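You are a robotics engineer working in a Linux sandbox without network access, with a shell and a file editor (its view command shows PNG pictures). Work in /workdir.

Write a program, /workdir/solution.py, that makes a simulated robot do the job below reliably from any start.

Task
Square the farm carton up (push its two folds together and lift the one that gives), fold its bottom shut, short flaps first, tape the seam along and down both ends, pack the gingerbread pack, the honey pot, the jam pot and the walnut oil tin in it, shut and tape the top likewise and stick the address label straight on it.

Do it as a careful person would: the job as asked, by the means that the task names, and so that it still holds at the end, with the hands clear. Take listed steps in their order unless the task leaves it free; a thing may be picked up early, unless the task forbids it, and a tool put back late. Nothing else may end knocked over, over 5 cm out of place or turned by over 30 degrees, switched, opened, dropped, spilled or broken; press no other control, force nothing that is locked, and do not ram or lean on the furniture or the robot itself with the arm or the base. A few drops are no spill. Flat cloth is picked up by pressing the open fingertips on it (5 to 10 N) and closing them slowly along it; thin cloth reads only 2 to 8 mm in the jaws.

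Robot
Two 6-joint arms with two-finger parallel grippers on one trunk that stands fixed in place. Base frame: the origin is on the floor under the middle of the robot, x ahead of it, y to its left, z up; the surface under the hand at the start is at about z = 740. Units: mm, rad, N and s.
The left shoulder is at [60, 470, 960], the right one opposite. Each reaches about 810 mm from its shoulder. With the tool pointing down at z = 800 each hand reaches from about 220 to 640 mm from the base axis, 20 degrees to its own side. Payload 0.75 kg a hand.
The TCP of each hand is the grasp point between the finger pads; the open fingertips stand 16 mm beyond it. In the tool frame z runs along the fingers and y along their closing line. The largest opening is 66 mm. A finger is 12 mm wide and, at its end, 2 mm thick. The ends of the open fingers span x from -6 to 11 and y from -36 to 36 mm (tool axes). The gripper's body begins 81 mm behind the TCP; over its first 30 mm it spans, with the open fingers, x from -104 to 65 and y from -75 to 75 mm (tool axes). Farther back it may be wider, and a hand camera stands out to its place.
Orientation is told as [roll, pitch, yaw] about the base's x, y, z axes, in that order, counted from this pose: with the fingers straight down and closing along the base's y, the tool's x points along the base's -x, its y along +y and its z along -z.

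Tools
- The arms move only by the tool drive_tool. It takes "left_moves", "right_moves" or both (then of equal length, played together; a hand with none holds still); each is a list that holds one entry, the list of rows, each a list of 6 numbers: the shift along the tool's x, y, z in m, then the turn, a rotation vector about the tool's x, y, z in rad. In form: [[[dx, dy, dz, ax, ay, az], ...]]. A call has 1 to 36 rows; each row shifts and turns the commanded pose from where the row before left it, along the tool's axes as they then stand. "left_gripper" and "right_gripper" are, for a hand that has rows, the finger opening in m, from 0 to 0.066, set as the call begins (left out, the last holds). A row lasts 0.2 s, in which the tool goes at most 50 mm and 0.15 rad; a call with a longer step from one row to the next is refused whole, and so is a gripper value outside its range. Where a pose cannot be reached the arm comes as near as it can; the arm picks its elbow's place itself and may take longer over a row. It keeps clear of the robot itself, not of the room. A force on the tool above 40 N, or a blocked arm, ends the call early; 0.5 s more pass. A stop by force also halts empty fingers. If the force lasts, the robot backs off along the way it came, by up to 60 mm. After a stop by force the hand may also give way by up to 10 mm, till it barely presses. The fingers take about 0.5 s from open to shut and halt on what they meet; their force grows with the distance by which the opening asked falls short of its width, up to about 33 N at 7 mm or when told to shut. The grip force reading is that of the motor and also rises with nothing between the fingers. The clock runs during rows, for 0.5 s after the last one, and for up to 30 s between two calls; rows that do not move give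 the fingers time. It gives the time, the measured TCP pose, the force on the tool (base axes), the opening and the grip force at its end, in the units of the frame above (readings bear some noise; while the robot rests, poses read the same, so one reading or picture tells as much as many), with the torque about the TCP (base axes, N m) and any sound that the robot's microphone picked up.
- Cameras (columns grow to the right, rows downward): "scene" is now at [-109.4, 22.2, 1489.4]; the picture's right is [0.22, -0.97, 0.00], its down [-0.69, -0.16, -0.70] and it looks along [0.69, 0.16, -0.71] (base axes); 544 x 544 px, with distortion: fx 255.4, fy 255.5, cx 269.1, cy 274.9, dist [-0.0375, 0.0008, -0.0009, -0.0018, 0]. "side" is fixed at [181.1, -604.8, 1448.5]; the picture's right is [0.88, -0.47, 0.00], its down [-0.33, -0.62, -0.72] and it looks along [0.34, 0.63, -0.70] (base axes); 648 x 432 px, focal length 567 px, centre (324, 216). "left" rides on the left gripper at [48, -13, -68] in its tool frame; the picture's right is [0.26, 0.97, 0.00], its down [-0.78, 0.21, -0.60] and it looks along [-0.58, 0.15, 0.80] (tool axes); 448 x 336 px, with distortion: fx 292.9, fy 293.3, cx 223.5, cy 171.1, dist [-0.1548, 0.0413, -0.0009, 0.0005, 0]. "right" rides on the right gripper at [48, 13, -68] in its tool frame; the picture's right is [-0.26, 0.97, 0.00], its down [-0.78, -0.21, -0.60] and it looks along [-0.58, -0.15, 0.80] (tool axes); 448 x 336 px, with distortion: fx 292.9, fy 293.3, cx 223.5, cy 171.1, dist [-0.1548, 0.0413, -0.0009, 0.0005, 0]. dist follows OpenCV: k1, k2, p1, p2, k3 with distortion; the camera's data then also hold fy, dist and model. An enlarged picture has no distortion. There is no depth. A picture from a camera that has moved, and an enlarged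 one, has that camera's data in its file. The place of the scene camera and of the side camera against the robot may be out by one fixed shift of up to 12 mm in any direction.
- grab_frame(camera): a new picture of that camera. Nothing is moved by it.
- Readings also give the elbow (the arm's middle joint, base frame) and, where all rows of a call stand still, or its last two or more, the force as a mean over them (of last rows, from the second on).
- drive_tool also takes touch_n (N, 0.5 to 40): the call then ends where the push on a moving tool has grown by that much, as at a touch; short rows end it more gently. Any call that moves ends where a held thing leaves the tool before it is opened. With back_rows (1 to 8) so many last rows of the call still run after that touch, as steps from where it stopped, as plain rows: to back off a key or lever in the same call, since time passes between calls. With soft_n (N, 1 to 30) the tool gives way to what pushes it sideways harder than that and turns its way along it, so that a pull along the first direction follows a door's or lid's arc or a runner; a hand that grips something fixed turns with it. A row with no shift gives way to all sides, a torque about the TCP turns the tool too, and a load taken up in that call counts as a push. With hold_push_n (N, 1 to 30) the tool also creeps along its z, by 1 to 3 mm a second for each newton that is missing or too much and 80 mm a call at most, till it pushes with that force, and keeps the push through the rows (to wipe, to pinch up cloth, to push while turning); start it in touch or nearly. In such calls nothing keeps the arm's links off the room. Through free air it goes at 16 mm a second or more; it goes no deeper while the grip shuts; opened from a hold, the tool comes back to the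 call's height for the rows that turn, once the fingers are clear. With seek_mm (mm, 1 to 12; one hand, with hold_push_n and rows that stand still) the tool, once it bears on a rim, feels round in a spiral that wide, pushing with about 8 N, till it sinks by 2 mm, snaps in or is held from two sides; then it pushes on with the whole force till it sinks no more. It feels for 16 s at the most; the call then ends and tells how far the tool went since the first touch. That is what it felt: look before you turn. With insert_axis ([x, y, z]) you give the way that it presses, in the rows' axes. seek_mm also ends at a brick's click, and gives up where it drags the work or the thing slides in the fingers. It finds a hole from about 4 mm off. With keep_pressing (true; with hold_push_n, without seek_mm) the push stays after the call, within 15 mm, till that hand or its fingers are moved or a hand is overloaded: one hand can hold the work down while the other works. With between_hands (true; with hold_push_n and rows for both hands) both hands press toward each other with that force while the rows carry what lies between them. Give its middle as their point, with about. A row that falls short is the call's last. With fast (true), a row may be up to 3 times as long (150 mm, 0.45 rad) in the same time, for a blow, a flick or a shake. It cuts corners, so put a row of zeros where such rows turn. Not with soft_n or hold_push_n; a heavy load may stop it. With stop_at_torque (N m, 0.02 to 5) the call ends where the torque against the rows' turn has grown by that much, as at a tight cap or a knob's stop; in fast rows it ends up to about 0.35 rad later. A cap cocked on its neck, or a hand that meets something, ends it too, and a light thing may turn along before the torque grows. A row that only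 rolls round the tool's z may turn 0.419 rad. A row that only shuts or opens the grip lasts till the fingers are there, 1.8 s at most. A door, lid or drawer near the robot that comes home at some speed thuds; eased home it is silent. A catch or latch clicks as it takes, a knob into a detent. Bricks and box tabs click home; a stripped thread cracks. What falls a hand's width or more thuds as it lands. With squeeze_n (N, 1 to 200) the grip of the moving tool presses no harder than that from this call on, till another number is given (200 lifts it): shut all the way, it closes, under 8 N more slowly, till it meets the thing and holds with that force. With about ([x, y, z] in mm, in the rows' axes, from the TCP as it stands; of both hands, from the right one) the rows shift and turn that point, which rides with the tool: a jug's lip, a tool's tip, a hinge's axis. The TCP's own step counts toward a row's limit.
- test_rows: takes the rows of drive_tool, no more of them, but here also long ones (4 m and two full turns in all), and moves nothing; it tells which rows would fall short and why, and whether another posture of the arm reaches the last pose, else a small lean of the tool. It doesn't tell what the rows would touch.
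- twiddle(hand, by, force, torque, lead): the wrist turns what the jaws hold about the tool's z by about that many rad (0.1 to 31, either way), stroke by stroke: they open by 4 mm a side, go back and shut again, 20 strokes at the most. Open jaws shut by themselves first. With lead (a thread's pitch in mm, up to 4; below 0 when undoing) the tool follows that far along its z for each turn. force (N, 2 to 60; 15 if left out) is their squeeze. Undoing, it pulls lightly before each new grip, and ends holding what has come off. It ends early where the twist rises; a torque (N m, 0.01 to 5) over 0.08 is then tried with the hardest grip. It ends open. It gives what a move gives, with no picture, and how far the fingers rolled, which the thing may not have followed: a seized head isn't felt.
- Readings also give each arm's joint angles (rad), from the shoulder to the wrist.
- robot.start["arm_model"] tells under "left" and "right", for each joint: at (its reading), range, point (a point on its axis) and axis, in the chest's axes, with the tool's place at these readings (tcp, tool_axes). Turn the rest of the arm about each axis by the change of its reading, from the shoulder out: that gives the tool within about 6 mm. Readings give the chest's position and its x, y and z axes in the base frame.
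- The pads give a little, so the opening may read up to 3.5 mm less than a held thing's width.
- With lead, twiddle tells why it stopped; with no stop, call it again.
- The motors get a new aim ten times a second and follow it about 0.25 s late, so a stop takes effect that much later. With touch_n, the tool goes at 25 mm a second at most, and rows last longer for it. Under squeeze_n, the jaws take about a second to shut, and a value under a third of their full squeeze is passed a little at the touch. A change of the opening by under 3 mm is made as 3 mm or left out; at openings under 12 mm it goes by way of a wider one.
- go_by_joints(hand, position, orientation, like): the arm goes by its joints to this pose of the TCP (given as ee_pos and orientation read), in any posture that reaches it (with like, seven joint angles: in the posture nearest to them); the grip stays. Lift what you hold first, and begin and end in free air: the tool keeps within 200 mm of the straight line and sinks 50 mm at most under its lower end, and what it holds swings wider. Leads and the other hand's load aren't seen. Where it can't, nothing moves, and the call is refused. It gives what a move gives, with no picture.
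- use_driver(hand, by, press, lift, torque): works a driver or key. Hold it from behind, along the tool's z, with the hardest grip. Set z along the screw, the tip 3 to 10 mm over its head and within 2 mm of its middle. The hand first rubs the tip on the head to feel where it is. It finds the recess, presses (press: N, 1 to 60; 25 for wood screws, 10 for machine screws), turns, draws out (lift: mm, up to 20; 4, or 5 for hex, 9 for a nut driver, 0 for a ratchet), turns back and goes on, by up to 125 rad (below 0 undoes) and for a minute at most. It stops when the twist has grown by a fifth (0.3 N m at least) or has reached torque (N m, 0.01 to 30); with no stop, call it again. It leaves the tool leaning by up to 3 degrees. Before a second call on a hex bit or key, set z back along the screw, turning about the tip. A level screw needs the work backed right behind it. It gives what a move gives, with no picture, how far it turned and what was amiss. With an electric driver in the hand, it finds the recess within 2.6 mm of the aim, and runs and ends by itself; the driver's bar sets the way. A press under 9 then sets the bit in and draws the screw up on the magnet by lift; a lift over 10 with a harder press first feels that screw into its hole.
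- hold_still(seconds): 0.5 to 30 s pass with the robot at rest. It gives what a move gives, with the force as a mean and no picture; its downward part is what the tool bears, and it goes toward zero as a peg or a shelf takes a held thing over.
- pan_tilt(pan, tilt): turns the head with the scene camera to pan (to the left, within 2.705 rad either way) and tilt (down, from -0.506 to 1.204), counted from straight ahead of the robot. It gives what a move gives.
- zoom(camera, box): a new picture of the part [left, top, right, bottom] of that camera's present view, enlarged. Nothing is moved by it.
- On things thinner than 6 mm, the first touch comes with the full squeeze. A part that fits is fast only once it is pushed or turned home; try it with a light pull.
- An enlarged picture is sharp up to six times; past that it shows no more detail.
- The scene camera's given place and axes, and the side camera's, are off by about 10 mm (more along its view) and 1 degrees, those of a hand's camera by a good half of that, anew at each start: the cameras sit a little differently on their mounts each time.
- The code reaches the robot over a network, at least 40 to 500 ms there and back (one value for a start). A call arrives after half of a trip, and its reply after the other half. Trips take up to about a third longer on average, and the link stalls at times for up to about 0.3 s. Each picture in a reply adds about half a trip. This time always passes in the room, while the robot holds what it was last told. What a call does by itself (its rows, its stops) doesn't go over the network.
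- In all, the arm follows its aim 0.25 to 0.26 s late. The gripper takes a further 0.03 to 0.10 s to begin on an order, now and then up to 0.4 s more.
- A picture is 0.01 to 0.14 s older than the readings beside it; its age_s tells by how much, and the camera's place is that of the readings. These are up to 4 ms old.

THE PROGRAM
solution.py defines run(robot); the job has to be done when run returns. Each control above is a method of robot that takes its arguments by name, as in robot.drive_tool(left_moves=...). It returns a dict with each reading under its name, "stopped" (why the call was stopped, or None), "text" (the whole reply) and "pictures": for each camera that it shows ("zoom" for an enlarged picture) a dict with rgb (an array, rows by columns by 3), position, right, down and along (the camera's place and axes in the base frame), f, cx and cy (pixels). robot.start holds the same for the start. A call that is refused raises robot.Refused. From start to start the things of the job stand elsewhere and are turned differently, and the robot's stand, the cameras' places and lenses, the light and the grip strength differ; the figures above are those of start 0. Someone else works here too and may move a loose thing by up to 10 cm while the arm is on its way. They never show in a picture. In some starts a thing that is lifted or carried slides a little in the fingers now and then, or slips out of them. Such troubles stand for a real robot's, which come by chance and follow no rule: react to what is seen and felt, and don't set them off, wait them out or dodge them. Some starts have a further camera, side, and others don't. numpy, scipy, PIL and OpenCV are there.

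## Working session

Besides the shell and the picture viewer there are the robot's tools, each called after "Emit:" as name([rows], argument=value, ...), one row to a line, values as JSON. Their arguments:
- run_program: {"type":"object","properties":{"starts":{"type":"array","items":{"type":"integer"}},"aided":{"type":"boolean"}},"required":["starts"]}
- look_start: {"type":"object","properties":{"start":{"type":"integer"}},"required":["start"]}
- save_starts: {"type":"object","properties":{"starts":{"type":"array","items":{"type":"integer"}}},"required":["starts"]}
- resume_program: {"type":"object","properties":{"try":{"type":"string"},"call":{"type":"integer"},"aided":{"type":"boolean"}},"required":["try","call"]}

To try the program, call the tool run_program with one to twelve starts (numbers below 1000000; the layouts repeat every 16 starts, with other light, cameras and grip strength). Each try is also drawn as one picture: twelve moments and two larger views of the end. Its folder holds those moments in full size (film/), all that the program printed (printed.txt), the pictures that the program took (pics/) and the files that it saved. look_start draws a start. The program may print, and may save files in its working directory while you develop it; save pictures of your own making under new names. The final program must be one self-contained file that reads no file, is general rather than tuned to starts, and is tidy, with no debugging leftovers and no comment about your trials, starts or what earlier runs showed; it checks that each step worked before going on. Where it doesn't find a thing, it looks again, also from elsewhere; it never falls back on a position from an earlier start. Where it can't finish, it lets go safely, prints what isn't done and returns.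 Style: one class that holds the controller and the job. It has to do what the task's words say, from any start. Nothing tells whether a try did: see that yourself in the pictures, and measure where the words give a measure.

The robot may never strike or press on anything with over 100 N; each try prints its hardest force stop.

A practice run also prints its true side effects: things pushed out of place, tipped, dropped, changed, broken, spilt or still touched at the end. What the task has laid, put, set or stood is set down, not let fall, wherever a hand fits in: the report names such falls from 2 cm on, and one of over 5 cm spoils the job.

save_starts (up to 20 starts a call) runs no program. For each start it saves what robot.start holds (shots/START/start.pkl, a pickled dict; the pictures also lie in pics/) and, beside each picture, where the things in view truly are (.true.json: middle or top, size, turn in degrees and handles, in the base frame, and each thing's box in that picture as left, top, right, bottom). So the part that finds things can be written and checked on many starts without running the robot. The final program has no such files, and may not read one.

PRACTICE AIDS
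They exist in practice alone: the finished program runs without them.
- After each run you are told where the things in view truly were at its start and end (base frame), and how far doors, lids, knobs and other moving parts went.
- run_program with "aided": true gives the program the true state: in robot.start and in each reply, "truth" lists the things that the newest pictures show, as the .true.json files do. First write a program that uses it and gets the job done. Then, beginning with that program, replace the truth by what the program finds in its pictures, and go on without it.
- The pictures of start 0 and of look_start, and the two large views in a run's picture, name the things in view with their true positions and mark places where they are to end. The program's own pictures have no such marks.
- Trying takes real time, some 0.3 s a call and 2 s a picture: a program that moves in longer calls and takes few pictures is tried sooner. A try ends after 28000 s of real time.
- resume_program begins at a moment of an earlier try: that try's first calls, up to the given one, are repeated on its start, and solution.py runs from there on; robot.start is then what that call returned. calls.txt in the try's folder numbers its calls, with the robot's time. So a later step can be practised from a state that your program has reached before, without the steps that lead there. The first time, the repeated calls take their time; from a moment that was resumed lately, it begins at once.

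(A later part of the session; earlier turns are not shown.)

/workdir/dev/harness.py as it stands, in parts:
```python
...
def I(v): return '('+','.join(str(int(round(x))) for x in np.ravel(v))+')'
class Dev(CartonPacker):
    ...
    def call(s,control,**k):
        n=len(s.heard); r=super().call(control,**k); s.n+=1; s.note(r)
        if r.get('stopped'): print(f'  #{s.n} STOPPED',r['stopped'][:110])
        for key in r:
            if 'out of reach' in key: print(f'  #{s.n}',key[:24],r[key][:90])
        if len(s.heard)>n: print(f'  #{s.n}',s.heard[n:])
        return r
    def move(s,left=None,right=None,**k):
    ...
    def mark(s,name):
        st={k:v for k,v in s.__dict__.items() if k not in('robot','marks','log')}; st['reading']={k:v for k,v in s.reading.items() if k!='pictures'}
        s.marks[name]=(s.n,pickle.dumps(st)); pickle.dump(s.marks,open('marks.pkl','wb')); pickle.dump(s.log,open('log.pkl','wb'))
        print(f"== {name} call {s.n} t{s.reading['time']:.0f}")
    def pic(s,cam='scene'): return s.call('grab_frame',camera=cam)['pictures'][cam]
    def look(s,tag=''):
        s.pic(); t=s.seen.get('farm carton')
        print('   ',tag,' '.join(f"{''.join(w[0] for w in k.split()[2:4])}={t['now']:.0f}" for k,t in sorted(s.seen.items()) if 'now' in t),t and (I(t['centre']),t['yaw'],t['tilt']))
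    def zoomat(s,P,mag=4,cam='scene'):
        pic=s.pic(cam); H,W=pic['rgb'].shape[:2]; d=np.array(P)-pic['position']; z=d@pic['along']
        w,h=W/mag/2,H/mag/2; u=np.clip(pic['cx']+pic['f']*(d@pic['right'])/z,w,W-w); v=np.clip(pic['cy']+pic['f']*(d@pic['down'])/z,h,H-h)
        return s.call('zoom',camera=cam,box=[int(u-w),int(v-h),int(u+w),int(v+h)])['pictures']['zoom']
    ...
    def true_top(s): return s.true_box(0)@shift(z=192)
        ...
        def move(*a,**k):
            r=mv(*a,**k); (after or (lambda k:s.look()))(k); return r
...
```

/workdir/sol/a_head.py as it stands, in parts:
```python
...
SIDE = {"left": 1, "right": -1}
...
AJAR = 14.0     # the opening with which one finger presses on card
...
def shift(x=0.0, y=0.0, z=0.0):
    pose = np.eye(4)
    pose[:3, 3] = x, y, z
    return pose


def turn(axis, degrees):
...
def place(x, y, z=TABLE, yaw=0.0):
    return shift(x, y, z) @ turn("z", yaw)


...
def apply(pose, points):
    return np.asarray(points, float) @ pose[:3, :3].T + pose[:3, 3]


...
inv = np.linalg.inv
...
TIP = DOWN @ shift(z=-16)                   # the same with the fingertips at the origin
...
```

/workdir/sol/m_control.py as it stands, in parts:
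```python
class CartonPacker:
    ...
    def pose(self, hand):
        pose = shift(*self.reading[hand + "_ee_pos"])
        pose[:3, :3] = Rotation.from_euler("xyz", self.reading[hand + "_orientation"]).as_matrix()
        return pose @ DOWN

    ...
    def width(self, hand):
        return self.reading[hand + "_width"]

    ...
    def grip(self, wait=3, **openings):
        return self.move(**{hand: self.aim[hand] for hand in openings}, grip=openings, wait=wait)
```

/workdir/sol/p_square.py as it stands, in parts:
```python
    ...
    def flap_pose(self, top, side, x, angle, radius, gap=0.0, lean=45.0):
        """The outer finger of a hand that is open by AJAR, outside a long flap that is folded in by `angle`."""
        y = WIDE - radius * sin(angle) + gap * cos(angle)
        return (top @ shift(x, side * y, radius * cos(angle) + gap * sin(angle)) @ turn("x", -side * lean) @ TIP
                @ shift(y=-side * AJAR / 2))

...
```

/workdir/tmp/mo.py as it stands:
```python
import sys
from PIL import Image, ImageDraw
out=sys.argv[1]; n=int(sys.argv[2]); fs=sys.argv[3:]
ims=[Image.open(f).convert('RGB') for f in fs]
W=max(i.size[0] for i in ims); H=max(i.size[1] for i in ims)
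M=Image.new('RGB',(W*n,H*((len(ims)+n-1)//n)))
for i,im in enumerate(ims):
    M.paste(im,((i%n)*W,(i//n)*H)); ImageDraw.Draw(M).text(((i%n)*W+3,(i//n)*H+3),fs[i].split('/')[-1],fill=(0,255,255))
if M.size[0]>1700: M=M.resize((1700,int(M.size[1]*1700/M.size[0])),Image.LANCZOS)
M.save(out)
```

```bash
cd /workdir; cat tmp/exp.py; cat dev/dry2.py; cat tmp/last.sh; cat start0/pics/000_scene.true.json 2>/dev/null | head -50; ls start0/pics shots/12
```

```text
def run(robot):
    d=Dev(robot,'049_start12','half'); d.verbose=1; d.lenient=1
    top=d.true_top(); A=d.aim['left']; P=d.pose('left')
    d.call('zoom',camera='left',box=[190,70,310,160])
    def rep(t):
        d.pic(); g=d.seen.get('farm carton left wall',{}); print(t,g.get('centre'),'hand',I(d.pose('left')[:3,3]-P[:3,3]),'e',I(d.pose('left')[:3,3]-d.aim['left'][:3,3]),I(d.reading['left_wrist_force']),d.width('left'),d.reading['left_finger_force'])
    rep('start')
    B=shift(*P[:3,3])@A@shift(0,0,0); B[:3,3]=P[:3,3]
    d.move(left=B,step=6,wait=1); rep('relaxed'); d.call('zoom',camera='left',box=[190,70,310,160])
    d.move(left=B@shift(z=-12),step=4,wait=1); rep('axial'); d.call('zoom',camera='left',box=[190,70,310,160])
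    d.move(left=B,step=4)
    d.move(left=B@shift(y=-12),grip={'left':24},wait=3); rep('open'); d.call('zoom',camera='left',box=[190,70,310,160])
    d.move(left=shift(z=15)@B@shift(y=-12),step=4,wait=1); rep('up')
    d.move(left=B@shift(y=-12),step=4)
    C=B@shift(z=16)@turn('x',-25)@shift(0,-12,-16)
    d.move(left=C,step=6,wait=1); rep('steep'); d.call('zoom',camera='left',box=[190,70,310,160])
    d.move(left=C@shift(z=-15),step=4,wait=1); rep('up'); d.call('zoom',camera='left',box=[190,70,310,160])
import sys,re,pickle,os,io,contextlib,runpy,glob,json,traceback
import numpy as np
src=open('/workdir/solution.py').read(); G=runpy.run_path('/workdir/solution.py')
st=pickle.load(open('/workdir/shots/%s/start.pkl'%(sys.argv[1] if len(sys.argv)>1 else 12),'rb'))
st['truth']=[x for f in glob.glob('/workdir/shots/%s/pics/*.true.json'%(sys.argv[1] if len(sys.argv)>1 else 12)) for x in json.load(open(f))['things']]
class Fake:
    start=st
    class Refused(Exception): pass
    def __getattr__(s,name):
        def f(**k):
            r={'stopped':None,'text':'','dry':1}
            if 'camera' in k: r['pictures']={k['camera']:st['pictures'][k['camera']],'zoom':st['pictures'][k['camera']]}
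            return r
        return f
os.chdir('/workdir/tmp'); out=io.StringIO()
try:
    with contextlib.redirect_stdout(out): G['run'](Fake())
    print('dry ok')
except Exception as e:
    tb=traceback.extract_tb(e.__traceback__); print('DRY FAIL',repr(e),[f'{t.name}:{t.line[:70]}' for t in tb[1:4]])
m=re.search(r"Dev\(robot,'(\w+)','(\w+)'\)",src)
if m: print('resume',m[1],pickle.load(open(f'/workdir/runs/{m[1]}/marks.pkl','rb'))[m[2]][0])
#!/bin/bash
# usage: last.sh cols pattern [tail n]
cd /workdir; D=$(ls -d runs/* | sort | tail -1); python3 tmp/mo.py tmp/m.png $1 $(ls $D/pics/*.png | grep -v /000_ | grep -E "$2" | tail -${3:-12}); echo $D
shots/12:
pics
start.pkl

start0/pics:
000_left.json
000_left.png
000_right.json
000_right.png
000_scene.json
000_scene.png
000_side.json
000_side.png
```

Emit:
resume_program(try="049_start12", call=144, aided=true)

```text
start 12: the program ran to its end; ended at 282 s after 22 calls; force stops 0; side effects: fp gun is still touched; picture: runs/056_start12/film.png
truly, at the start (base frame, mm): farm carton middle [400.0, -40.0, 742.0], turned -90.0 degrees; gingerbread pack middle [360.0, 322.0, 761.0], turned -69.0 degrees; farm carton inside top [350.0, -40.0, 823.0], turned -90.0 degrees; honey pot middle [310.0, -380.0, 769.0], turned -90.0 degrees; jam pot middle [384.0, -382.0, 769.0], turned -62.0 degrees; walnut oil tin middle [252.0, 181.0, 774.0], turned 102.0 degrees; address label middle [498.0, 200.0, 815.0], turned -90.0 degrees; label feeder middle [531.0, 200.0, 777.0], turned -90.0 degrees; farm carton left wall middle [400.0, -10.0, 748.0], turned to 2.0 degrees (shut 90.0, open 0.0); farm carton left bottom flap middle [308.0, -10.0, 748.0], turned to 0.0 degrees (shut 90.0, open 0.0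); farm carton left top flap middle [492.0, -10.0, 748.0], turned to 0.0 degrees (shut 90.0, open 0.0); farm carton front bottom flap middle [304.0, -40.0, 742.0], turned to 0.0 degrees (shut 90.0, open 0.0); farm carton front top flap middle [496.0, -40.0, 742.0], turned to 0.0 degrees (shut 90.0, open 0.0); farm carton back bottom flap middle [304.0, -200.0, 751.0], turned to 0.0 degrees (shut 90.0, open 0.0); farm carton back wall middle [400.0, -200.0, 751.0], turned to 178.0 degrees (shut 90.0, open 0.0); farm carton back top flap middle [496.0, -200.0, 751.0], turned to 0.0 degrees (shut 90.0, open 0.0)
truly, at the end (base frame, mm): farm carton middle [314.0, -113.0, 876.0], turned 0.0 degrees; gingerbread pack middle [360.0, 322.0, 761.0], turned -69.0 degrees; farm carton inside top [315.0, -31.0, 926.0], turned 0.0 degrees; honey pot middle [310.0, -380.0, 769.0], turned -90.0 degrees; jam pot middle [559.0, -379.0, 769.0], turned -63.0 degrees; walnut oil tin middle [252.0, 181.0, 774.0], turned 102.0 degrees; address label middle [498.0, 200.0, 815.0], turned -90.0 degrees; farm carton left bottom flap middle [246.0, -32.0, 928.0], turned to 90.0 degrees (shut 90.0, open 0.0); red tape gun middle [319.0, -54.0, 1094.0], turned -20.0 degrees; farm carton front bottom flap middle [314.0, -72.0, 932.0], turned to 90.3 degrees (shut 90.0, open 0.0); farm carton left wall middle [206.0, -30.0, 876.0], turned to 87.7 degrees (shut 90.0, open 0.0); farm carton back bottom flap middle [321.0, 10.0, 933.0], turned to 89.2 degrees (shut 90.0, open 0.0); farm carton back wall middle [321.0, 51.0, 876.0], turned to 92.3 degrees (shut 90.0, open 0.0); farm carton left top flap middle [206.0, -30.0, 784.0], turned to 0.0 degrees (shut 90.0, open 0.0); farm carton back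 top flap middle [321.0, 50.0, 780.0], turned to 0.7 degrees (shut 90.0, open 0.0); label feeder middle [531.0, 200.0, 777.0], turned -90.0 degrees
truly, parts that move: farm carton left wall turns from 90 (shut) to 0 (open) degrees: 2 at the start, 2 to 87.8 on the way, 87.7 at the end; farm carton left bottom flap turns from 90 (shut) to 0 (open) degrees: 0 at the start, 0 to 90 on the way, 90 at the end; farm carton left top flap turns from 90 (shut) to 0 (open) degrees: 0 at the start, 0 to 0 on the way, 0 at the end; farm carton front bottom flap turns from 90 (shut) to 0 (open) degrees: 0 at the start, 0 to 90.3 on the way, 90.3 at the end; farm carton front top flap turns from 90 (shut) to 0 (open) degrees: 0 at the start, 0 to 0 on the way, 0 at the end; farm carton back bottom flap turns from 90 (shut) to 0 (open) degrees: 0 at the start, 0 to 89.2 on the way, 89.2 at the end; farm carton back wall turns from 90 (shut) to 0 (open) degrees: 178 at the start, 92.2 to 178 on the way, 92.3 at the end; farm carton back top flap turns from 90 (shut) to 0 (open) degrees: 0 at the start, -2.3 to 5.2 on the way, 0.7 at the end
start [206.0, -35.0, 876.0] hand (0,0,0) e (1,-5,26) (0,2,19) 0.0 24.4
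relaxed [207.0, -34.0, 876.0] hand (-1,0,2) e (-1,0,2) (1,-1,-5) 0.0 24.6
axial [205.0, -23.0, 876.0] hand (-2,10,2) e (-2,0,-5) (7,-13,-6) 0.0 23.7
open [205.0, -34.0, 876.0] hand (-4,-8,12) e (-4,-1,3) (-4,10,3) 24.2 0.3
up [205.0, -31.0, 876.0] hand (-4,-6,13) e (-4,1,-12) (0,-3,-11) 24.6 1.8
steep [206.0, -31.0, 876.0] hand (-4,-16,13) e (-4,0,2) (-8,15,-1) 23.5 0.1
up [206.0, -30.0, 876.0] hand (-1,-6,22) e (-1,2,-1) (5,-12,0) 23.9 0.1
```

```bash
cd /workdir; tmp/last.sh 3 zoom 6
```

```text
runs/056_start12
```

View /workdir/tmp/m.png

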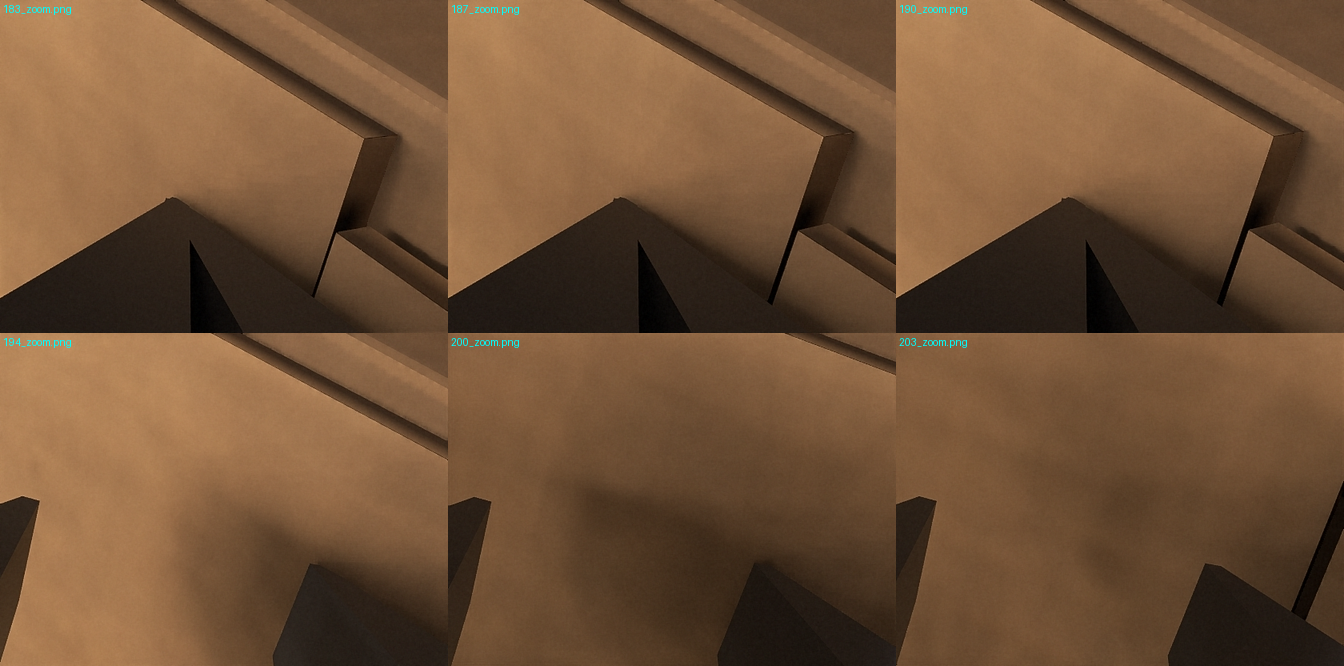

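```bash
cd /workdir/runs; for r in 048 049 050 051 052 053 054 055; do echo "=== $r"; tail -n 28 ${r}_start12/printed.txt | cut -c1-200; done
```

```text
=== 048
(318,-36,932) 0.0
#120 r p(487,-32,1082) e(1,3,1) r(2,1,-1) F(-8,-4,-6) w21.7
    roller (143,9,-53) -est (1,-3,0) al 88 side -4.0
#122 r p(461,-34,1086) e(4,1,6) r(2,-1,0) F(17,10,-1) w21.7
    roller (125,7,-50) -est (1,-1,-1) al 86 side -4.0
#124 r p(459,-34,1136) e(2,2,6) r(2,-1,0) F(-9,-8,-9) w21.7
    roller (124,5,0) -est (2,-3,-1) al 86 side -3.0
#126 r p(422,-31,1155) e(-1,4,8) r(2,0,0) F(13,9,2) w21.7
    roller (101,7,17) -est (3,-3,-1) al 82 side -3.0
#128 r p(336,-32,1153) e(0,3,9) r(2,0,0) F(9,7,3) w21.7
    roller (23,8,15) -est (3,-2,-1) al 79 side -4.0
#132 r p(292,-33,1152) e(1,2,8) r(2,0,0) F(7,8,3) w21.7
    roller (-21,7,15) -est (3,-2,0) al 79 side -4.0
     bb=89 bt=-0 bw=92 fb=90 lb=90 lt=0 lw=88 rb=90 ('(316,-116,876)', 1.0, 90)
== half call 138 t256
  #139 ['heard: rip']
#139 l p(236,-20,954) e(-1,3,-12) r(1,1,0) F(5,-12,-10) w0.0
     bb=85 bt=2 bw=92 fb=85 lb=90 lt=0 lw=88 rb=90 ('(313,-99,877)', -1.0, 90)
#141 l p(258,23,946) e(0,-5,21) r(-3,0,1) F(-3,1,18) w0.0
     bb=88 bt=-2 bw=92 fb=90 lb=90 lt=0 lw=88 rb=90 ('(335,-57,876)', 0.0, 90)
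== half2 call 144 t263
=== 049
  #130 ['heard: rip']
#130 r p(448,-43,1118) e(6,-1,8) r(2,-2,0) F(4,-1,-10) w22.5
    roller (123,-3,-20) -est (16,-1,-2) al 82 side -4.0
#132 r p(452,-41,1132) e(4,1,5) r(2,-1,0) F(-9,-7,-10) w22.5
    roller (123,0,-7) -est (16,-1,-3) al 84 side -4.0
  #134 ['heard: rip']
#134 r p(427,-42,1156) e(4,0,11) r(2,-2,0) F(15,8,3) w21.8
    roller (116,0,17) -est (6,1,-2) al 79 side -5.0
  #136 ['heard: rip']
#136 r p(387,-41,1154) e(1,1,15) r(2,-1,0) F(8,6,4) w22.0
    roller (83,9,14) -est (9,7,-3) al 77 side -9.0
  #138 ['heard: rip']
#138 r p(366,-42,1153) e(0,0,19) r(3,-1,0) F(8,6,6) w22.0
    roller (62,7,14) -est (7,3,-2) al 77 side -8.0
  #140 ['heard: rip']
#140 r p(346,-43,1153) e(0,-1,25) r(3,-2,0) F(8,4,8) w22.0
    roller (47,7,14) -est (9,2,-2) al 75 side -9.0
  #142 ['heard: rip, rip']
#142 r p(291,-43,1153) e(0,-1,25) r(3,-2,0) F(6,5,9) w22.0
    roller (-7,7,14) -est (10,3,-2) al 75 side -9.0
     bb=89 bt=-0 bw=92 fb=90 lb=90 lt=0 lw=88 rb=90 ('(316,-116,876)', 1.0, 90)
== half call 144 t264
#145 l p(236,-29,962) e(-2,3,-24) r(3,0,-1) F(0,-3,-18) w0.0
     bb=89 bt=1 bw=92 fb=90 lb=90 lt=0 lw=88 rb=90 ('(308,-110,883)', -2.0, 90)
#147 l p(254,28,961) e(-4,0,-5) r(1,0,-1) F(-2,-2,2) w0.0
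     bb=89 bw=92 fb=90 ft=0 lb=90 lt=0 lw=88 rb=90 ('(301,-77,883)', -19.0, 90)
#149 r p(223,-41,1156) e(2,2,2) r(1,-1,0) F(4,10,1) w22.3
     bb=89 bt=1 bw=92 fb=90 ft=0 lb=90 lt=0 lw=88 rb=90 ('(305,-76,883)', -19.0, 90)
=== 050
  File "<frozen runpy>", line 203, in _run_module_as_main
  File "<frozen runpy>", line 88, in _run_code
  File "solution.py", line 591, in run
    d.lay_tape(top); del d.move, d.mark; d.verbose=1; d.look(); d.mark('taped')
    ~~~~~~~~~~^^^^^
  File "solution.py", line 475, in lay_tape
    self.swing_about("right", inv(self.gun_grip)[:3, 3], self.gun_pose(top, -10, 45, 38), (1.5, -0.2, 2, 1.9, -0.5, 0.4))
    ~~~~~~~~~~~~~~~~^^^^^^^^^^^^^^^^^^^^^^^^^^^^^^^^^^^^^^^^^^^^^^^^^^^^^^^^^^^^^^^^^^^^^^^^^^^^^^^^^^^^^^^^^^^^^^^^^^^^^
  File "solution.py", line 207, in swing_about
    self.swing(hand, arm_frames(hand, joints)[1], joints)
    ~~~~~~~~~~^^^^^^^^^^^^^^^^^^^^^^^^^^^^^^^^^^^^^^^^^^^
  File "solution.py", line 188, in swing
    reply = self.call("go_by_joints", hand=hand, position=sent[:3, 3].tolist(),
                      orientation=Rotation.from_matrix((sent @ DOWN)[:3, :3]).as_euler("xyz").tolist(),
                      like=np.insert(joints, 2, 0).tolist())
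  File "solution.py", line 515, in call
    n=len(s.heard); r=super().call(control,**k); s.n+=1; s.note(r)
                      ~~~~~~~~~~~~^^^^^^^^^^^^^
  File "solution.py", line 158, in call
    reply = getattr(self.robot, control)(**arguments)
           ~~~~~~~~~~~~^^
Refused: it found no way there; nothing moved
=== 051
(318,-37,932) 0.0
#105 l p(237,-41,960) e(0,-1,8) r(-1,0,0) F(-1,2,-1) w13.2
     bb=84 bw=92 fb=84 ft=5 lb=90 lt=0 lw=88 rb=90 rw=88 ('(315,-120,878)', 0.0, 90)
#109 l p(235,-41,968) e(-3,-1,1) r(0,1,0) F(-1,0,-3) w13.4
     bb=78 bw=92 fb=79 ft=1 lb=89 lt=0 lw=88 rb=89 rw=88 ('(313,-119,881)', -1.0, 90)
#113 l p(235,-40,982) e(-2,0,0) r(0,0,0) F(0,-1,-5) w13.6
     bb=71 bw=92 fb=74 ft=1 lb=89 lt=0 lw=88 rb=89 rw=88 ('(315,-124,896)', -1.0, 95)
#117 l p(235,-40,996) e(-3,0,-1) r(0,0,0) F(0,0,-5) w13.6
     bb=62 bw=92 fb=68 ft=1 lb=89 lt=0 lw=88 rb=89 rw=88 ('(315,-128,910)', -1.0, 101)
=== 052
     bb=88 bt=-4 bw=91 fb=49 lb=90 lw=89 rb=90 rw=89 ('(330,-150,876)', 0.0, 90)
== taped call 135 t281
Traceback (most recent call last):
  File "solution.py", line 592, in run
    d.put_gun_back(g); d.move(left=[shift(z=40)@d.aim['left'],shift(y=200,z=100)@d.aim['left']]); d.look(); print(d.seen.get('red tape gun'))
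    ~~~~~~~~~~~~~~^^^
  File "solution.py", line 484, in put_gun_back
    self.swing("right", shift(z=230) @ grasp, (0, -0.5, 2.4, 0, 1, 0))
    ~~~~~~~~~~^^^^^^^^^^^^^^^^^^^^^^^^^^^^^^^^^^^^^^^^^^^^^^^^^^^^^^^^
  File "solution.py", line 188, in swing
    reply = self.call("go_by_joints", hand=hand, position=sent[:3, 3].tolist(),
  File "solution.py", line 515, in call
    n=len(s.heard); r=super().call(control,**k); s.n+=1; s.note(r)
                      ~~~~~~~~~~~~^^^^^^^^^^^^^
  File "solution.py", line 158, in call
    reply = getattr(self.robot, control)(**arguments)
Refused: it found no way there; nothing moved
=== 053
     bb=39 bw=92 fb=1 ft=1 lb=84 lw=88 rb=88 rt=-0 rw=88 ('(317,-113,878)', 0.0, 90)
== turned call 89 t193
  #99 STOPPED stopped in row 9 (left hand): the force on the tool passed its limit at 43 N (the readings are from after the 
#99 l p(257,1,953) e(0,0,0) r(0,0,0) F(4,-2,3) w13.4
#99 r p(255,-81,952) e(0,0,0) r(0,0,0) F(0,-5,4) w14.6
     bb=89 bt=-1 bw=92 fb=88 ft=5 lb=90 lt=0 lw=88 rb=90 ('(320,-118,877)', 1.0, 90)
=== 054
  #100 STOPPED stopped in row 7 (right hand): the force on the tool passed its limit at 42 N (the readings are from after the
#100 l p(237,-45,962) e(0,0,0) r(0,0,0) F(1,0,4) w13.6
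#100 r p(298,-119,989) e(0,0,0) r(0,0,0) F(-4,-10,4) w14.6
     bb=80 bw=91 fb=80 ft=1 lb=89 lt=0 lw=89 rb=89 rw=89 ('(291,-161,909)', -27.0, 92)
=== 055
45 -10 tip [ 1.5 29.7  6.7] (0,4,16) 12.6 | bb 48.1 [324.0, 50.0, 876.0] (2,1,-1)
45 -24 tip [ 0.5 26.9  6.3] (-4,9,25) 11.9 | bb 51.3 [324.0, 50.0, 876.0] (1,1,0)
38 -24 tip [-0.7 25.3  6.9] (-3,8,27) 12.2 | bb 52.3 [325.0, 49.0, 876.0] (2,2,0)
55 0 tip [ 2.1 31.5  7.3] (4,-2,10) 12.6 | bb 51.9 [324.0, 50.0, 876.0] (1,2,-1)
55 -5 tip [ 1.7 30.8  6.2] (1,2,12) 12.5 | bb 51.7 [322.0, 50.0, 876.0] (2,0,2)
55 -10 tip [ 2.4 30.3  6. ] (2,5,14) 12.3 | bb 51.7 [321.0, 50.0, 876.0] (2,1,1)
55 -16 tip [ 2.3 29.5  5.7] (-1,5,19) 11.9 | bb 51.7 [320.0, 50.0, 876.0] (1,1,-1)
62 -10 tip [ 3.2 31.6  5.4] (0,3,14) 12.0 | bb 51.7 [320.0, 50.0, 876.0] (1,1,-1)
62 -20 tip [ 3.8 30.   5.2] (-2,7,19) 11.5 | bb 51.7 [320.0, 51.0, 876.0] (1,2,-1)
```

```bash
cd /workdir
dev/b 12 <<'E'
def run(robot):
    d=Dev(robot,'049_start12','half'); d.verbose=1; d.lenient=1
    A=d.aim['left']; P=d.pose('left'); B=A.copy(); B[:3,3]=P[:3,3]
    def state():
        d.pic(); g=d.seen.get('farm carton',{'centre':[0,0,876],'tilt':90}); return g['centre'][2],g['tilt']
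    d.move(left=B,step=6,wait=1)
    C=B@shift(z=16)@turn('x',-25)@shift(0,0,-16)
    d.move(left=C,step=6,wait=1); d.move(left=C@shift(z=-30),step=4,wait=1); print('steepen only',state())
    def free():
        return state()[0]<879
    if not free():
        d.move(left=C,step=4); d.move(left=C@shift(y=-12),grip={'left':24},wait=3); d.move(left=C@shift(0,-12,-30),step=4,wait=1); print('opened',state())
        if not free(): return
    d.mark('free')
    for y,lean,over,secs,w in ((17,52,25,6,14),(-17,30,25,6,14),(-17,45,25,6,14),(-17,52,25,0,14),(-17,52,25,6,14),(-17,58,25,6,14),(-17,58,25,6,0),(17,58,25,6,0),(-17,10,25,6,14)):
        top=d.true_top()
        def at(z,lean=lean): return top@shift(-80,y,z)@turn('x',-lean)@TIP@shift(y=-w/2)
        d.move(left=at(30),grip={'left':w},step=15,wait=2)
        d.move(left=at(3-over),step=9,wait=1)
        if secs: d.call('hold_still',seconds=secs)
        tip=apply(inv(top)@d.pose('left'),(0,w/2,16)); F=d.reading['left_wrist_force']
        d.move(left=at(30),step=6,wait=1); s=state()
        print(y,lean,over,secs,w,'tip',tip.round(1),I(F),s)
        if s[0]>=879:
            d.call('zoom',camera='left',box=[190,70,310,160])
            d.move(left=at(3),step=6); d.move(left=at(3,lean-25),step=6,wait=1); d.move(left=at(30,lean-25),step=4,wait=1); s=state(); print('   release',s)
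            if s[0]>=879: return
E
```

```text
dry ok
resume 049_start12 144
```

Emit:
resume_program(try="049_start12", call=144, aided=true)

```text
start 12: the program ran to its end; ended at 390 s after 58 calls; force stops 0; side effects: fp carton left is still touched; fp gun is still touched; picture: runs/057_start12/film.png
truly, at the start (base frame, mm): farm carton middle [400.0, -40.0, 742.0], turned -90.0 degrees; gingerbread pack middle [360.0, 322.0, 761.0], turned -69.0 degrees; farm carton inside top [350.0, -40.0, 823.0], turned -90.0 degrees; honey pot middle [310.0, -380.0, 769.0], turned -90.0 degrees; jam pot middle [384.0, -382.0, 769.0], turned -62.0 degrees; walnut oil tin middle [252.0, 181.0, 774.0], turned 102.0 degrees; address label middle [498.0, 200.0, 815.0], turned -90.0 degrees; label feeder middle [531.0, 200.0, 777.0], turned -90.0 degrees; farm carton left wall middle [400.0, -10.0, 748.0], turned to 2.0 degrees (shut 90.0, open 0.0); farm carton left bottom flap middle [308.0, -10.0, 748.0], turned to 0.0 degrees (shut 90.0, open 0.0); farm carton left top flap middle [492.0, -10.0, 748.0], turned to 0.0 degrees (shut 90.0, open 0.0); farm carton front bottom flap middle [304.0, -40.0, 742.0], turned to 0.0 degrees (shut 90.0, open 0.0); farm carton front top flap middle [496.0, -40.0, 742.0], turned to 0.0 degrees (shut 90.0, open 0.0); farm carton back bottom flap middle [304.0, -200.0, 751.0], turned to 0.0 degrees (shut 90.0, open 0.0); farm carton back wall middle [400.0, -200.0, 751.0], turned to 178.0 degrees (shut 90.0, open 0.0); farm carton back top flap middle [496.0, -200.0, 751.0], turned to 0.0 degrees (shut 90.0, open 0.0)
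truly, at the end (base frame, mm): farm carton middle [284.0, -75.0, 876.0], turned -13.0 degrees; gingerbread pack middle [360.0, 322.0, 761.0], turned -69.0 degrees; honey pot middle [310.0, -380.0, 769.0], turned -90.0 degrees; jam pot middle [559.0, -379.0, 769.0], turned -63.0 degrees; walnut oil tin middle [252.0, 181.0, 774.0], turned 102.0 degrees; address label middle [498.0, 200.0, 815.0], turned -90.0 degrees; farm carton left bottom flap middle [236.0, 19.0, 928.0], turned to 90.0 degrees (shut 90.0, open 0.0); red tape gun middle [316.0, -57.0, 1094.0], turned -32.0 degrees; farm carton front bottom flap middle [293.0, -36.0, 932.0], turned to 90.3 degrees (shut 90.0, open 0.0); farm carton left wall middle [196.0, 29.0, 876.0], turned to 87.7 degrees (shut 90.0, open 0.0); farm carton back bottom flap middle [318.0, 43.0, 932.0], turned to 89.8 degrees (shut 90.0, open 0.0); farm carton back wall middle [327.0, 83.0, 876.0], turned to 92.3 degrees (shut 90.0, open 0.0); farm carton left top flap middle [197.0, 29.0, 784.0], turned to 1.4 degrees (shut 90.0, open 0.0); farm carton back top flap middle [327.0, 84.0, 780.0], turned to -1.8 degrees (shut 90.0, open 0.0); label feeder middle [531.0, 200.0, 777.0], turned -90.0 degrees
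truly, parts that move: farm carton left wall turns from 90 (shut) to 0 (open) degrees: 2 at the start, 2 to 87.8 on the way, 87.7 at the end; farm carton left bottom flap turns from 90 (shut) to 0 (open) degrees: 0 at the start, 0 to 90 on the way, 90 at the end; farm carton left top flap turns from 90 (shut) to 0 (open) degrees: 0 at the start, 0 to 1.6 on the way, 1.4 at the end; farm carton front bottom flap turns from 90 (shut) to 0 (open) degrees: 0 at the start, 0 to 90.3 on the way, 90.3 at the end; farm carton front top flap turns from 90 (shut) to 0 (open) degrees: 0 at the start, 0 to 0 on the way, 0 at the end; farm carton back bottom flap turns from 90 (shut) to 0 (open) degrees: 0 at the start, 0 to 90.3 on the way, 89.8 at the end; farm carton back wall turns from 90 (shut) to 0 (open) degrees: 178 at the start, 92.2 to 178 on the way, 92.3 at the end; farm carton back top flap turns from 90 (shut) to 0 (open) degrees: 0 at the start, -6.5 to 2 on the way, -1.8 at the end
steepen only (876.0, 90)
== free call 149 t272
  #154 ['heard: rip']
17 52 25 6 14 tip [-75.5  12.3   5.1] (0,1,22) (876.0, 89)
  #158 ['heard: rip']
  #159 ['heard: rip']
-17 30 25 6 14 tip [-80.5 -25.8   5.8] (4,-5,22) (876.0, 90)
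-17 45 25 6 14 tip [-76.9 -23.1   5.8] (0,0,19) (876.0, 90)
-17 52 25 0 14 tip [-77.8 -22.5   5.4] (0,1,18) (877.0, 90)
-17 52 25 6 14 tip [-78.  -22.3   5. ] (-2,2,20) (877.0, 90)
-17 58 25 6 14 tip [-78.1 -21.9   4.2] (-2,0,20) (877.0, 90)
-17 58 25 6 0 tip [-79.2 -21.7   4.9] (-3,1,20) (877.0, 90)
17 58 25 6 0 tip [-78.7  12.8   4.9] (-3,0,21) (878.0, 90)
-17 10 25 6 14 tip [-78.6 -21.7   4. ] (3,-1,27) (876.0, 90)
```

```bash
cd /workdir; dev/b 12 <<'E'
def run(robot):
    d=Dev(robot,'053_start12','turned'); d.verbose=1; d.lenient=1
    top=d.true_top()
    def tips(side,x,*path): return [d.flap_pose(top,side,x,*at) for at in path]
    def tip(h): return apply(inv(top)@d.pose(h),(0,SIDE[h]*AJAR/2,16)).round(1)
    def lag(h): return I(d.pose(h)[:3,3]-d.aim[h][:3,3])+I(d.reading[h+'_wrist_force'])
    d.move(left=tips(1,-70,(30,110,60)),grip={'left':AJAR}); d.move(left=tips(1,-70,(35,58,20)),step=20)
    d.move(left=tips(1,-70,(50,56,4),(70,52,2,50),(90,48,0,50),(90,48,-10,50)),step=9)
    d.grip(right=50); d.move(right=shift(z=75)@d.aim['right'],step=20)
    d.move(right=tips(-1,0,(0,115,45)),grip={'right':AJAR}); d.move(right=tips(-1,0,(0,58,30)),step=20)
    d.move(right=tips(-1,0,(0,58,8),(20,58,8),(40,58,6)),step=9); d.mark('ready')
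    for x,lean,r in ((0,45,44),(0,55,44),(30,55,44),(0,55,55),(0,62,44)):
        d.move(right=tips(-1,x,(40,58,6),(55,55,4),(70,50,2,50),(90,r,-9,lean)),step=9); d.call('hold_still',seconds=3)
        print('R',x,lean,r,tip('right'),lag('right'),end=' ')
        d.move(right=tips(-1,x,(90,r,22,lean)),step=6,wait=1); print('up',lag('right'),end=' ')
        d.move(right=tips(-1,x,(40,58,16)),step=9); print(lag('right'),end=''); d.look()
        if not d.dry and abs(d.seen['farm carton']['centre'][2]-877)>3: return
    d.move(right=tips(-1,0,(40,58,6),(55,55,4),(70,50,2,45),(90,44,-9,45)),step=9); d.mark('both')
    for lean in (35,45,52,58,58):
        d.move(left=tips(1,-70,(90,48,18,lean))+tips(1,-80,(90,95,18,lean),(90,95,-10,lean)),step=9); d.call('hold_still',seconds=3)
        print('L',lean,tip('left'),lag('left'),end=' ')
        d.move(left=tips(1,-80,(90,95,22,lean)),step=6,wait=1); print('up',lag('left'),end=''); d.look()
        if not d.dry and d.pose('left')[2,3]-d.aim['left'][2,3]<-8: return
        d.move(left=tips(1,-70,(90,48,20,lean),(90,48,-10,lean)),step=9)
E
```

```text
dry ok
resume 053_start12 89
```

Emit:
resume_program(try="053_start12", call=89, aided=true)

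```text
start 12: the program ran to its end; ended at 327 s after 60 calls; force stops 1, the hardest at 40 N; side effects: fp carton front bottom is still touched; fp carton back bottom is still touched; picture: runs/058_start12/film.png
truly, at the start (base frame, mm): farm carton middle [400.0, -40.0, 742.0], turned -90.0 degrees; gingerbread pack middle [360.0, 322.0, 761.0], turned -69.0 degrees; farm carton inside top [350.0, -40.0, 823.0], turned -90.0 degrees; honey pot middle [310.0, -380.0, 769.0], turned -90.0 degrees; jam pot middle [384.0, -382.0, 769.0], turned -62.0 degrees; walnut oil tin middle [252.0, 181.0, 774.0], turned 102.0 degrees; address label middle [498.0, 200.0, 815.0], turned -90.0 degrees; label feeder middle [531.0, 200.0, 777.0], turned -90.0 degrees; farm carton left wall middle [400.0, -10.0, 748.0], turned to 2.0 degrees (shut 90.0, open 0.0); farm carton left bottom flap middle [308.0, -10.0, 748.0], turned to 0.0 degrees (shut 90.0, open 0.0); farm carton left top flap middle [492.0, -10.0, 748.0], turned to 0.0 degrees (shut 90.0, open 0.0); farm carton front bottom flap middle [304.0, -40.0, 742.0], turned to 0.0 degrees (shut 90.0, open 0.0); farm carton front top flap middle [496.0, -40.0, 742.0], turned to 0.0 degrees (shut 90.0, open 0.0); farm carton back bottom flap middle [304.0, -200.0, 751.0], turned to 0.0 degrees (shut 90.0, open 0.0); farm carton back wall middle [400.0, -200.0, 751.0], turned to 178.0 degrees (shut 90.0, open 0.0); farm carton back top flap middle [496.0, -200.0, 751.0], turned to 0.0 degrees (shut 90.0, open 0.0)
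truly, at the end (base frame, mm): farm carton middle [293.0, -68.0, 876.0], turned -28.0 degrees; gingerbread pack middle [360.0, 322.0, 761.0], turned -69.0 degrees; farm carton inside top [332.0, 5.0, 925.0], turned -28.0 degrees; honey pot middle [310.0, -380.0, 769.0], turned -90.0 degrees; jam pot middle [559.0, -379.0, 769.0], turned -63.0 degrees; walnut oil tin middle [252.0, 181.0, 774.0], turned 102.0 degrees; address label middle [498.0, 200.0, 815.0], turned -90.0 degrees; farm carton front bottom flap middle [312.0, -32.0, 941.0], turned to 76.7 degrees (shut 90.0, open 0.0); farm carton left bottom flap middle [268.0, 40.0, 927.0], turned to 90.0 degrees (shut 90.0, open 0.0); farm carton right bottom flap middle [393.0, -28.0, 927.0], turned to 90.0 degrees (shut 90.0, open 0.0); farm carton left wall middle [232.0, 58.0, 875.0], turned to 91.1 degrees (shut 90.0, open 0.0); farm carton back bottom flap middle [349.0, 43.0, 930.0], turned to 90.3 degrees (shut 90.0, open 0.0); farm carton back wall middle [368.0, 78.0, 874.0], turned to 88.9 degrees (shut 90.0, open 0.0); farm carton front top flap middle [292.0, -70.0, 780.0], turned to -1.9 degrees (shut 90.0, open 0.0); farm carton left top flap middle [231.0, 57.0, 783.0], turned to 0.4 degrees (shut 90.0, open 0.0); farm carton back top flap middle [362.0, 68.0, 779.0], turned to 14.5 degrees (shut 90.0, open 0.0)
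truly, parts that move: farm carton left wall turns from 90 (shut) to 0 (open) degrees: 2 at the start, 2 to 92.3 on the way, 91.1 at the end; farm carton left bottom flap turns from 90 (shut) to 0 (open) degrees: 0 at the start, 0 to 90 on the way, 90 at the end; farm carton left top flap turns from 90 (shut) to 0 (open) degrees: 0 at the start, 0 to 0.4 on the way, 0.4 at the end; farm carton front bottom flap turns from 90 (shut) to 0 (open) degrees: 0 at the start, 0 to 90.3 on the way, 76.7 at the end; farm carton front top flap turns from 90 (shut) to 0 (open) degrees: 0 at the start, -1.9 to 1.5 on the way, -1.9 at the end; farm carton back bottom flap turns from 90 (shut) to 0 (open) degrees: 0 at the start, 0 to 90.3 on the way, 90.3 at the end; farm carton back wall turns from 90 (shut) to 0 (open) degrees: 178 at the start, 87.7 to 178 on the way, 88.9 at the end; farm carton back top flap turns from 90 (shut) to 0 (open) degrees: 0 at the start, 0 to 14.5 on the way, 14.5 at the end
== ready call 98 t210
R 0 45 44 [  2.4 -32.3   4.5] (2,3,13)(-7,-8,12) up (-1,-1,2)(0,-1,-4) (0,-2,0)(0,1,-6)     bb=90 bt=1 bw=92 fb=51 ft=1 lb=90 lt=0 lw=88 rb=90 ('(318,-113,876)', 1.0, 90)
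R 0 55 44 [  1.3 -35.    3.8] (1,1,13)(-1,0,15) up (0,-2,1)(-1,0,-4) (-1,0,0)(0,0,-4)     bb=90 bt=0 bw=92 fb=53 ft=2 lb=90 lt=0 lw=88 rb=90 ('(318,-114,876)', 1.0, 90)
R 30 55 44 [ 30.9 -35.    4.1] (0,1,13)(-4,-3,15) up (0,-2,2)(-1,0,-3) (-1,-1,0)(1,0,-5)     bb=90 bt=0 bw=92 fb=53 ft=2 lb=90 lt=0 lw=88 rb=90 ('(318,-114,876)', 1.0, 90)
R 0 55 55 [  3.4 -26.7   4. ] (3,-2,13)(-4,-7,16) up (2,-3,2)(0,0,-4) (1,-2,1)(0,0,-6)     bb=90 bt=1 bw=92 fb=53 ft=1 lb=90 lt=0 lw=88 rb=90 ('(318,-113,876)', 1.0, 90)
R 0 62 44 [  1.6 -36.4   3.9] (1,-1,13)(-2,-3,15) up (1,-3,2)(0,0,-4) (-2,-1,0)(0,0,-5)     bb=90 bt=0 bw=92 fb=53 ft=1 lb=90 lt=0 lw=88 rb=90 ('(318,-113,876)', 1.0, 90)
== both call 124 t265
L 35 [-79.7 -18.5   6.8] (0,-3,17)(2,3,19) up (-2,0,2)(1,1,-5)     bb=69 bw=92 fb=90 ft=1 lb=90 lt=0 lw=88 rb=90 rt=-0 ('(318,-113,876)', 1.0, 90)
L 45 [-82.  -19.1   6.9] (-2,-4,17)(0,3,16) up (-4,-1,1)(-1,0,-6)     bb=59 bw=88 fb=90 ft=1 lb=90 lt=0 lw=92 rb=90 rt=-0 ('(300,-108,876)', -18.0, 90)
  #134 STOPPED stopped in row 10 (left hand): the force on the tool passed its limit at 40 N (the readings are from after the
L 52 [-80.7 -18.1   8.4] (-1,-3,18)(1,-4,9) up (-2,-1,10)(-1,0,-6)     bb=52 bw=88 fb=90 ft=-1 lb=90 lt=0 lw=92 rb=90 rt=-0 ('(300,-104,876)', -20.0, 90)
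L 58 [-77.4 -16.4  14.6] (2,-1,24)(-2,4,17) up (3,0,12)(1,1,-4)     bb=74 bw=88 fb=81 ft=-1 lb=89 lt=0 lw=92 rb=90 rt=0 ('(292,-68,876)', -29.0, 91)
L 58 [-76.8 -16.7  14.6] (3,-1,24)(-2,5,18) up (3,-1,12)(0,2,-4)     bb=73 bw=89 fb=79 ft=-1 lb=89 lt=0 lw=91 rb=89 rt=0 ('(293,-69,876)', -28.0, 91)
```

```bash
cd /workdir; dev/b 12 <<'E'
def run(robot):
    d=Dev(robot,'058_start12','both'); d.verbose=1; d.lenient=1
    top=place(318,-31,932,1)
    def tips(side,x,*path): return [d.flap_pose(top,side,x,*at) for at in path]
    def tip(h): return apply(inv(top)@d.pose(h),(0,SIDE[h]*AJAR/2,16)).round(1)
    def lag(h): return I(d.pose(h)[:3,3]-d.aim[h][:3,3])+I(d.reading[h+'_wrist_force'])
    def zoom(): d.call('zoom',camera='left',box=[220,80,340,170])
    lean=58
    def check(tag):
        print(tag,tip('left'),lag('left'),tip('right'),end=' '); zoom()
        d.move(left=tips(1,-80,(90,95,24,lean)),step=6,wait=1); print('up',tip('left'),lag('left'),end=''); d.look()
        d.move(left=tips(1,-80,(90,95,-10,lean)),step=9)
    d.move(left=tips(1,-70,(90,48,18,lean))+tips(1,-80,(90,95,18,lean),(90,95,-10,lean)),step=9)
    check('hop')
    d.call('hold_still',seconds=20); check('wait')
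    d.move(right=[shift(z=30)@d.aim['right'],shift(y=-100,z=100)@d.aim['right']]); check('alone')
    d.call('hold_still',seconds=30); check('wait')
    d.move(left=tips(1,-80,(90,95,-24,lean)),step=9); d.call('hold_still',seconds=30); check('hard')
E
```

```text
dry ok
resume 058_start12 124
```

Emit:
resume_program(try="058_start12", call=124, aided=true)

```text
start 12: the program ran to its end; ended at 374 s after 26 calls; force stops 1, the hardest at 40 N; side effects: fp carton back bottom is still touched; picture: runs/059_start12/film.png
truly, at the start (base frame, mm): farm carton middle [400.0, -40.0, 742.0], turned -90.0 degrees; gingerbread pack middle [360.0, 322.0, 761.0], turned -69.0 degrees; farm carton inside top [350.0, -40.0, 823.0], turned -90.0 degrees; honey pot middle [310.0, -380.0, 769.0], turned -90.0 degrees; jam pot middle [384.0, -382.0, 769.0], turned -62.0 degrees; walnut oil tin middle [252.0, 181.0, 774.0], turned 102.0 degrees; address label middle [498.0, 200.0, 815.0], turned -90.0 degrees; label feeder middle [531.0, 200.0, 777.0], turned -90.0 degrees; farm carton left wall middle [400.0, -10.0, 748.0], turned to 2.0 degrees (shut 90.0, open 0.0); farm carton left bottom flap middle [308.0, -10.0, 748.0], turned to 0.0 degrees (shut 90.0, open 0.0); farm carton left top flap middle [492.0, -10.0, 748.0], turned to 0.0 degrees (shut 90.0, open 0.0); farm carton front bottom flap middle [304.0, -40.0, 742.0], turned to 0.0 degrees (shut 90.0, open 0.0); farm carton front top flap middle [496.0, -40.0, 742.0], turned to 0.0 degrees (shut 90.0, open 0.0); farm carton back bottom flap middle [304.0, -200.0, 751.0], turned to 0.0 degrees (shut 90.0, open 0.0); farm carton back wall middle [400.0, -200.0, 751.0], turned to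 178.0 degrees (shut 90.0, open 0.0); farm carton back top flap middle [496.0, -200.0, 751.0], turned to 0.0 degrees (shut 90.0, open 0.0)
truly, at the end (base frame, mm): farm carton middle [335.0, -148.0, 877.0], turned 15.0 degrees; gingerbread pack middle [360.0, 322.0, 761.0], turned -69.0 degrees; farm carton inside top [314.0, -69.0, 926.0], turned 15.0 degrees; honey pot middle [310.0, -380.0, 769.0], turned -90.0 degrees; jam pot middle [559.0, -379.0, 769.0], turned -63.0 degrees; walnut oil tin middle [252.0, 181.0, 774.0], turned 102.0 degrees; address label middle [498.0, 200.0, 815.0], turned -90.0 degrees; farm carton left bottom flap middle [247.0, -87.0, 929.0], turned to 89.4 degrees (shut 90.0, open 0.0); farm carton back bottom flap middle [306.0, -28.0, 935.0], turned to 86.2 degrees (shut 90.0, open 0.0); farm carton left wall middle [207.0, -97.0, 876.0], turned to 89.1 degrees (shut 90.0, open 0.0); farm carton back wall middle [296.0, 11.0, 876.0], turned to 90.9 degrees (shut 90.0, open 0.0); farm carton front bottom flap middle [327.0, -116.0, 957.0], turned to 52.4 degrees (shut 90.0, open 0.0); farm carton right bottom flap middle [384.0, -49.0, 929.0], turned to 89.5 degrees (shut 90.0, open 0.0); farm carton left top flap middle [207.0, -97.0, 784.0], turned to -0.0 degrees (shut 90.0, open 0.0); farm carton back top flap middle [296.0, 9.0, 780.0], turned to 3.1 degrees (shut 90.0, open 0.0); farm carton front top flap middle [335.0, -147.0, 780.0], turned to 1.2 degrees (shut 90.0, open 0.0)
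truly, parts that move: farm carton left wall turns from 90 (shut) to 0 (open) degrees: 2 at the start, 2 to 92.3 on the way, 89.1 at the end; farm carton left bottom flap turns from 90 (shut) to 0 (open) degrees: 0 at the start, 0 to 90 on the way, 89.4 at the end; farm carton left top flap turns from 90 (shut) to 0 (open) degrees: 0 at the start, 0 to 0 on the way, -0 at the end; farm carton front bottom flap turns from 90 (shut) to 0 (open) degrees: 0 at the start, 0 to 90.3 on the way, 52.4 at the end; farm carton front top flap turns from 90 (shut) to 0 (open) degrees: 0 at the start, 0 to 11.6 on the way, 1.2 at the end; farm carton back bottom flap turns from 90 (shut) to 0 (open) degrees: 0 at the start, 0 to 90.3 on the way, 86.2 at the end; farm carton back wall turns from 90 (shut) to 0 (open) degrees: 178 at the start, 87.7 to 178 on the way, 90.9 at the end; farm carton back top flap turns from 90 (shut) to 0 (open) degrees: 0 at the start, -1.6 to 3.2 on the way, 3.1 at the end
  #125 STOPPED stopped in row 9 (left hand): the force on the tool passed its limit at 40 N (the readings are from after the 
hop [-58.6  15.7   6.3] (0,0,0)(3,-4,2) [  8.9 -43.7   5.1] up [-69.3  -7.7  31.1] (10,8,7)(0,18,0)     bb=73 bt=-1 bw=88 fb=90 ft=8 lb=90 lt=0 lw=92 rb=90 ('(335,-138,875)', 6.0, 85)
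wait [-72.5 -13.4  16.1] (7,2,26)(1,9,13) [  8.5 -43.8   6.4] up [-82.2 -13.9  36.9] (-3,1,13)(0,1,-4)     bb=62 bt=-0 bw=88 fb=89 ft=3 lb=90 lt=-0 lw=92 rb=90 ('(333,-145,876)', 9.0, 90)
alone [-81.7 -16.2   9.2] (-2,-1,19)(0,-2,6) [   4.4 -141.9  109.9] up [-82.  -15.5  37.6] (-2,0,13)(0,0,-4)     bb=59 bt=0 bw=90 fb=52 ft=1 lb=88 lt=-0 lw=90 rb=88 ('(335,-145,876)', 12.0, 90)
wait [-82.1 -16.4   7.6] (-2,-1,17)(0,-2,9) [   2.6 -144.4  111.9] up [-82.8 -14.6  37. ] (-3,1,13)(1,0,-4)     bb=57 bt=1 bw=90 fb=52 ft=1 lb=88 lt=-0 lw=90 rb=88 ('(334,-149,876)', 13.0, 90)
hard [-80.9 -19.8   6.2] (-1,-4,30)(0,1,14) [   2.1 -144.5  113.6] up [-82.4 -14.7  36.3] (-3,1,12)(0,0,-5)     bb=55 bt=1 bw=91 fb=52 ft=1 lb=88 lt=-0 lw=89 rb=88 ('(336,-151,876)', 15.0, 90)
```

```bash
cd /workdir; dev/b 12 <<'E'
def run(robot):
    d=Dev(robot,'058_start12','both'); d.verbose=1; d.lenient=1
    top=place(318,-31,932,1)
    def tips(side,x,*path): return [d.flap_pose(top,side,x,*at) for at in path]
    def tip(h): return apply(inv(top)@d.pose(h),(0,SIDE[h]*AJAR/2,16)).round(1)
    def lag(h): return I(d.pose(h)[:3,3]-d.aim[h][:3,3])+I(d.reading[h+'_wrist_force'])
    def rep(tag):
        print(tag,tip('left'),lag('left'),d.width('left'),end=''); d.look()
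        d.call('zoom',camera='left',box=[220,80,340,170]); d.zoomat(apply(d.pose('left'),(0,7,16)),8)
    rep('start')
    d.move(left=tips(1,-70,(90,48,18,50)),step=9,wait=1); rep('up')
    d.move(left=tips(1,-70,(90,60,18,50)),step=6,wait=1); rep('fwd')
    d.move(left=tips(1,-70,(90,72,18,50)),step=6,wait=1); rep('fwd')
E
```

```text
dry ok
resume 058_start12 124
```

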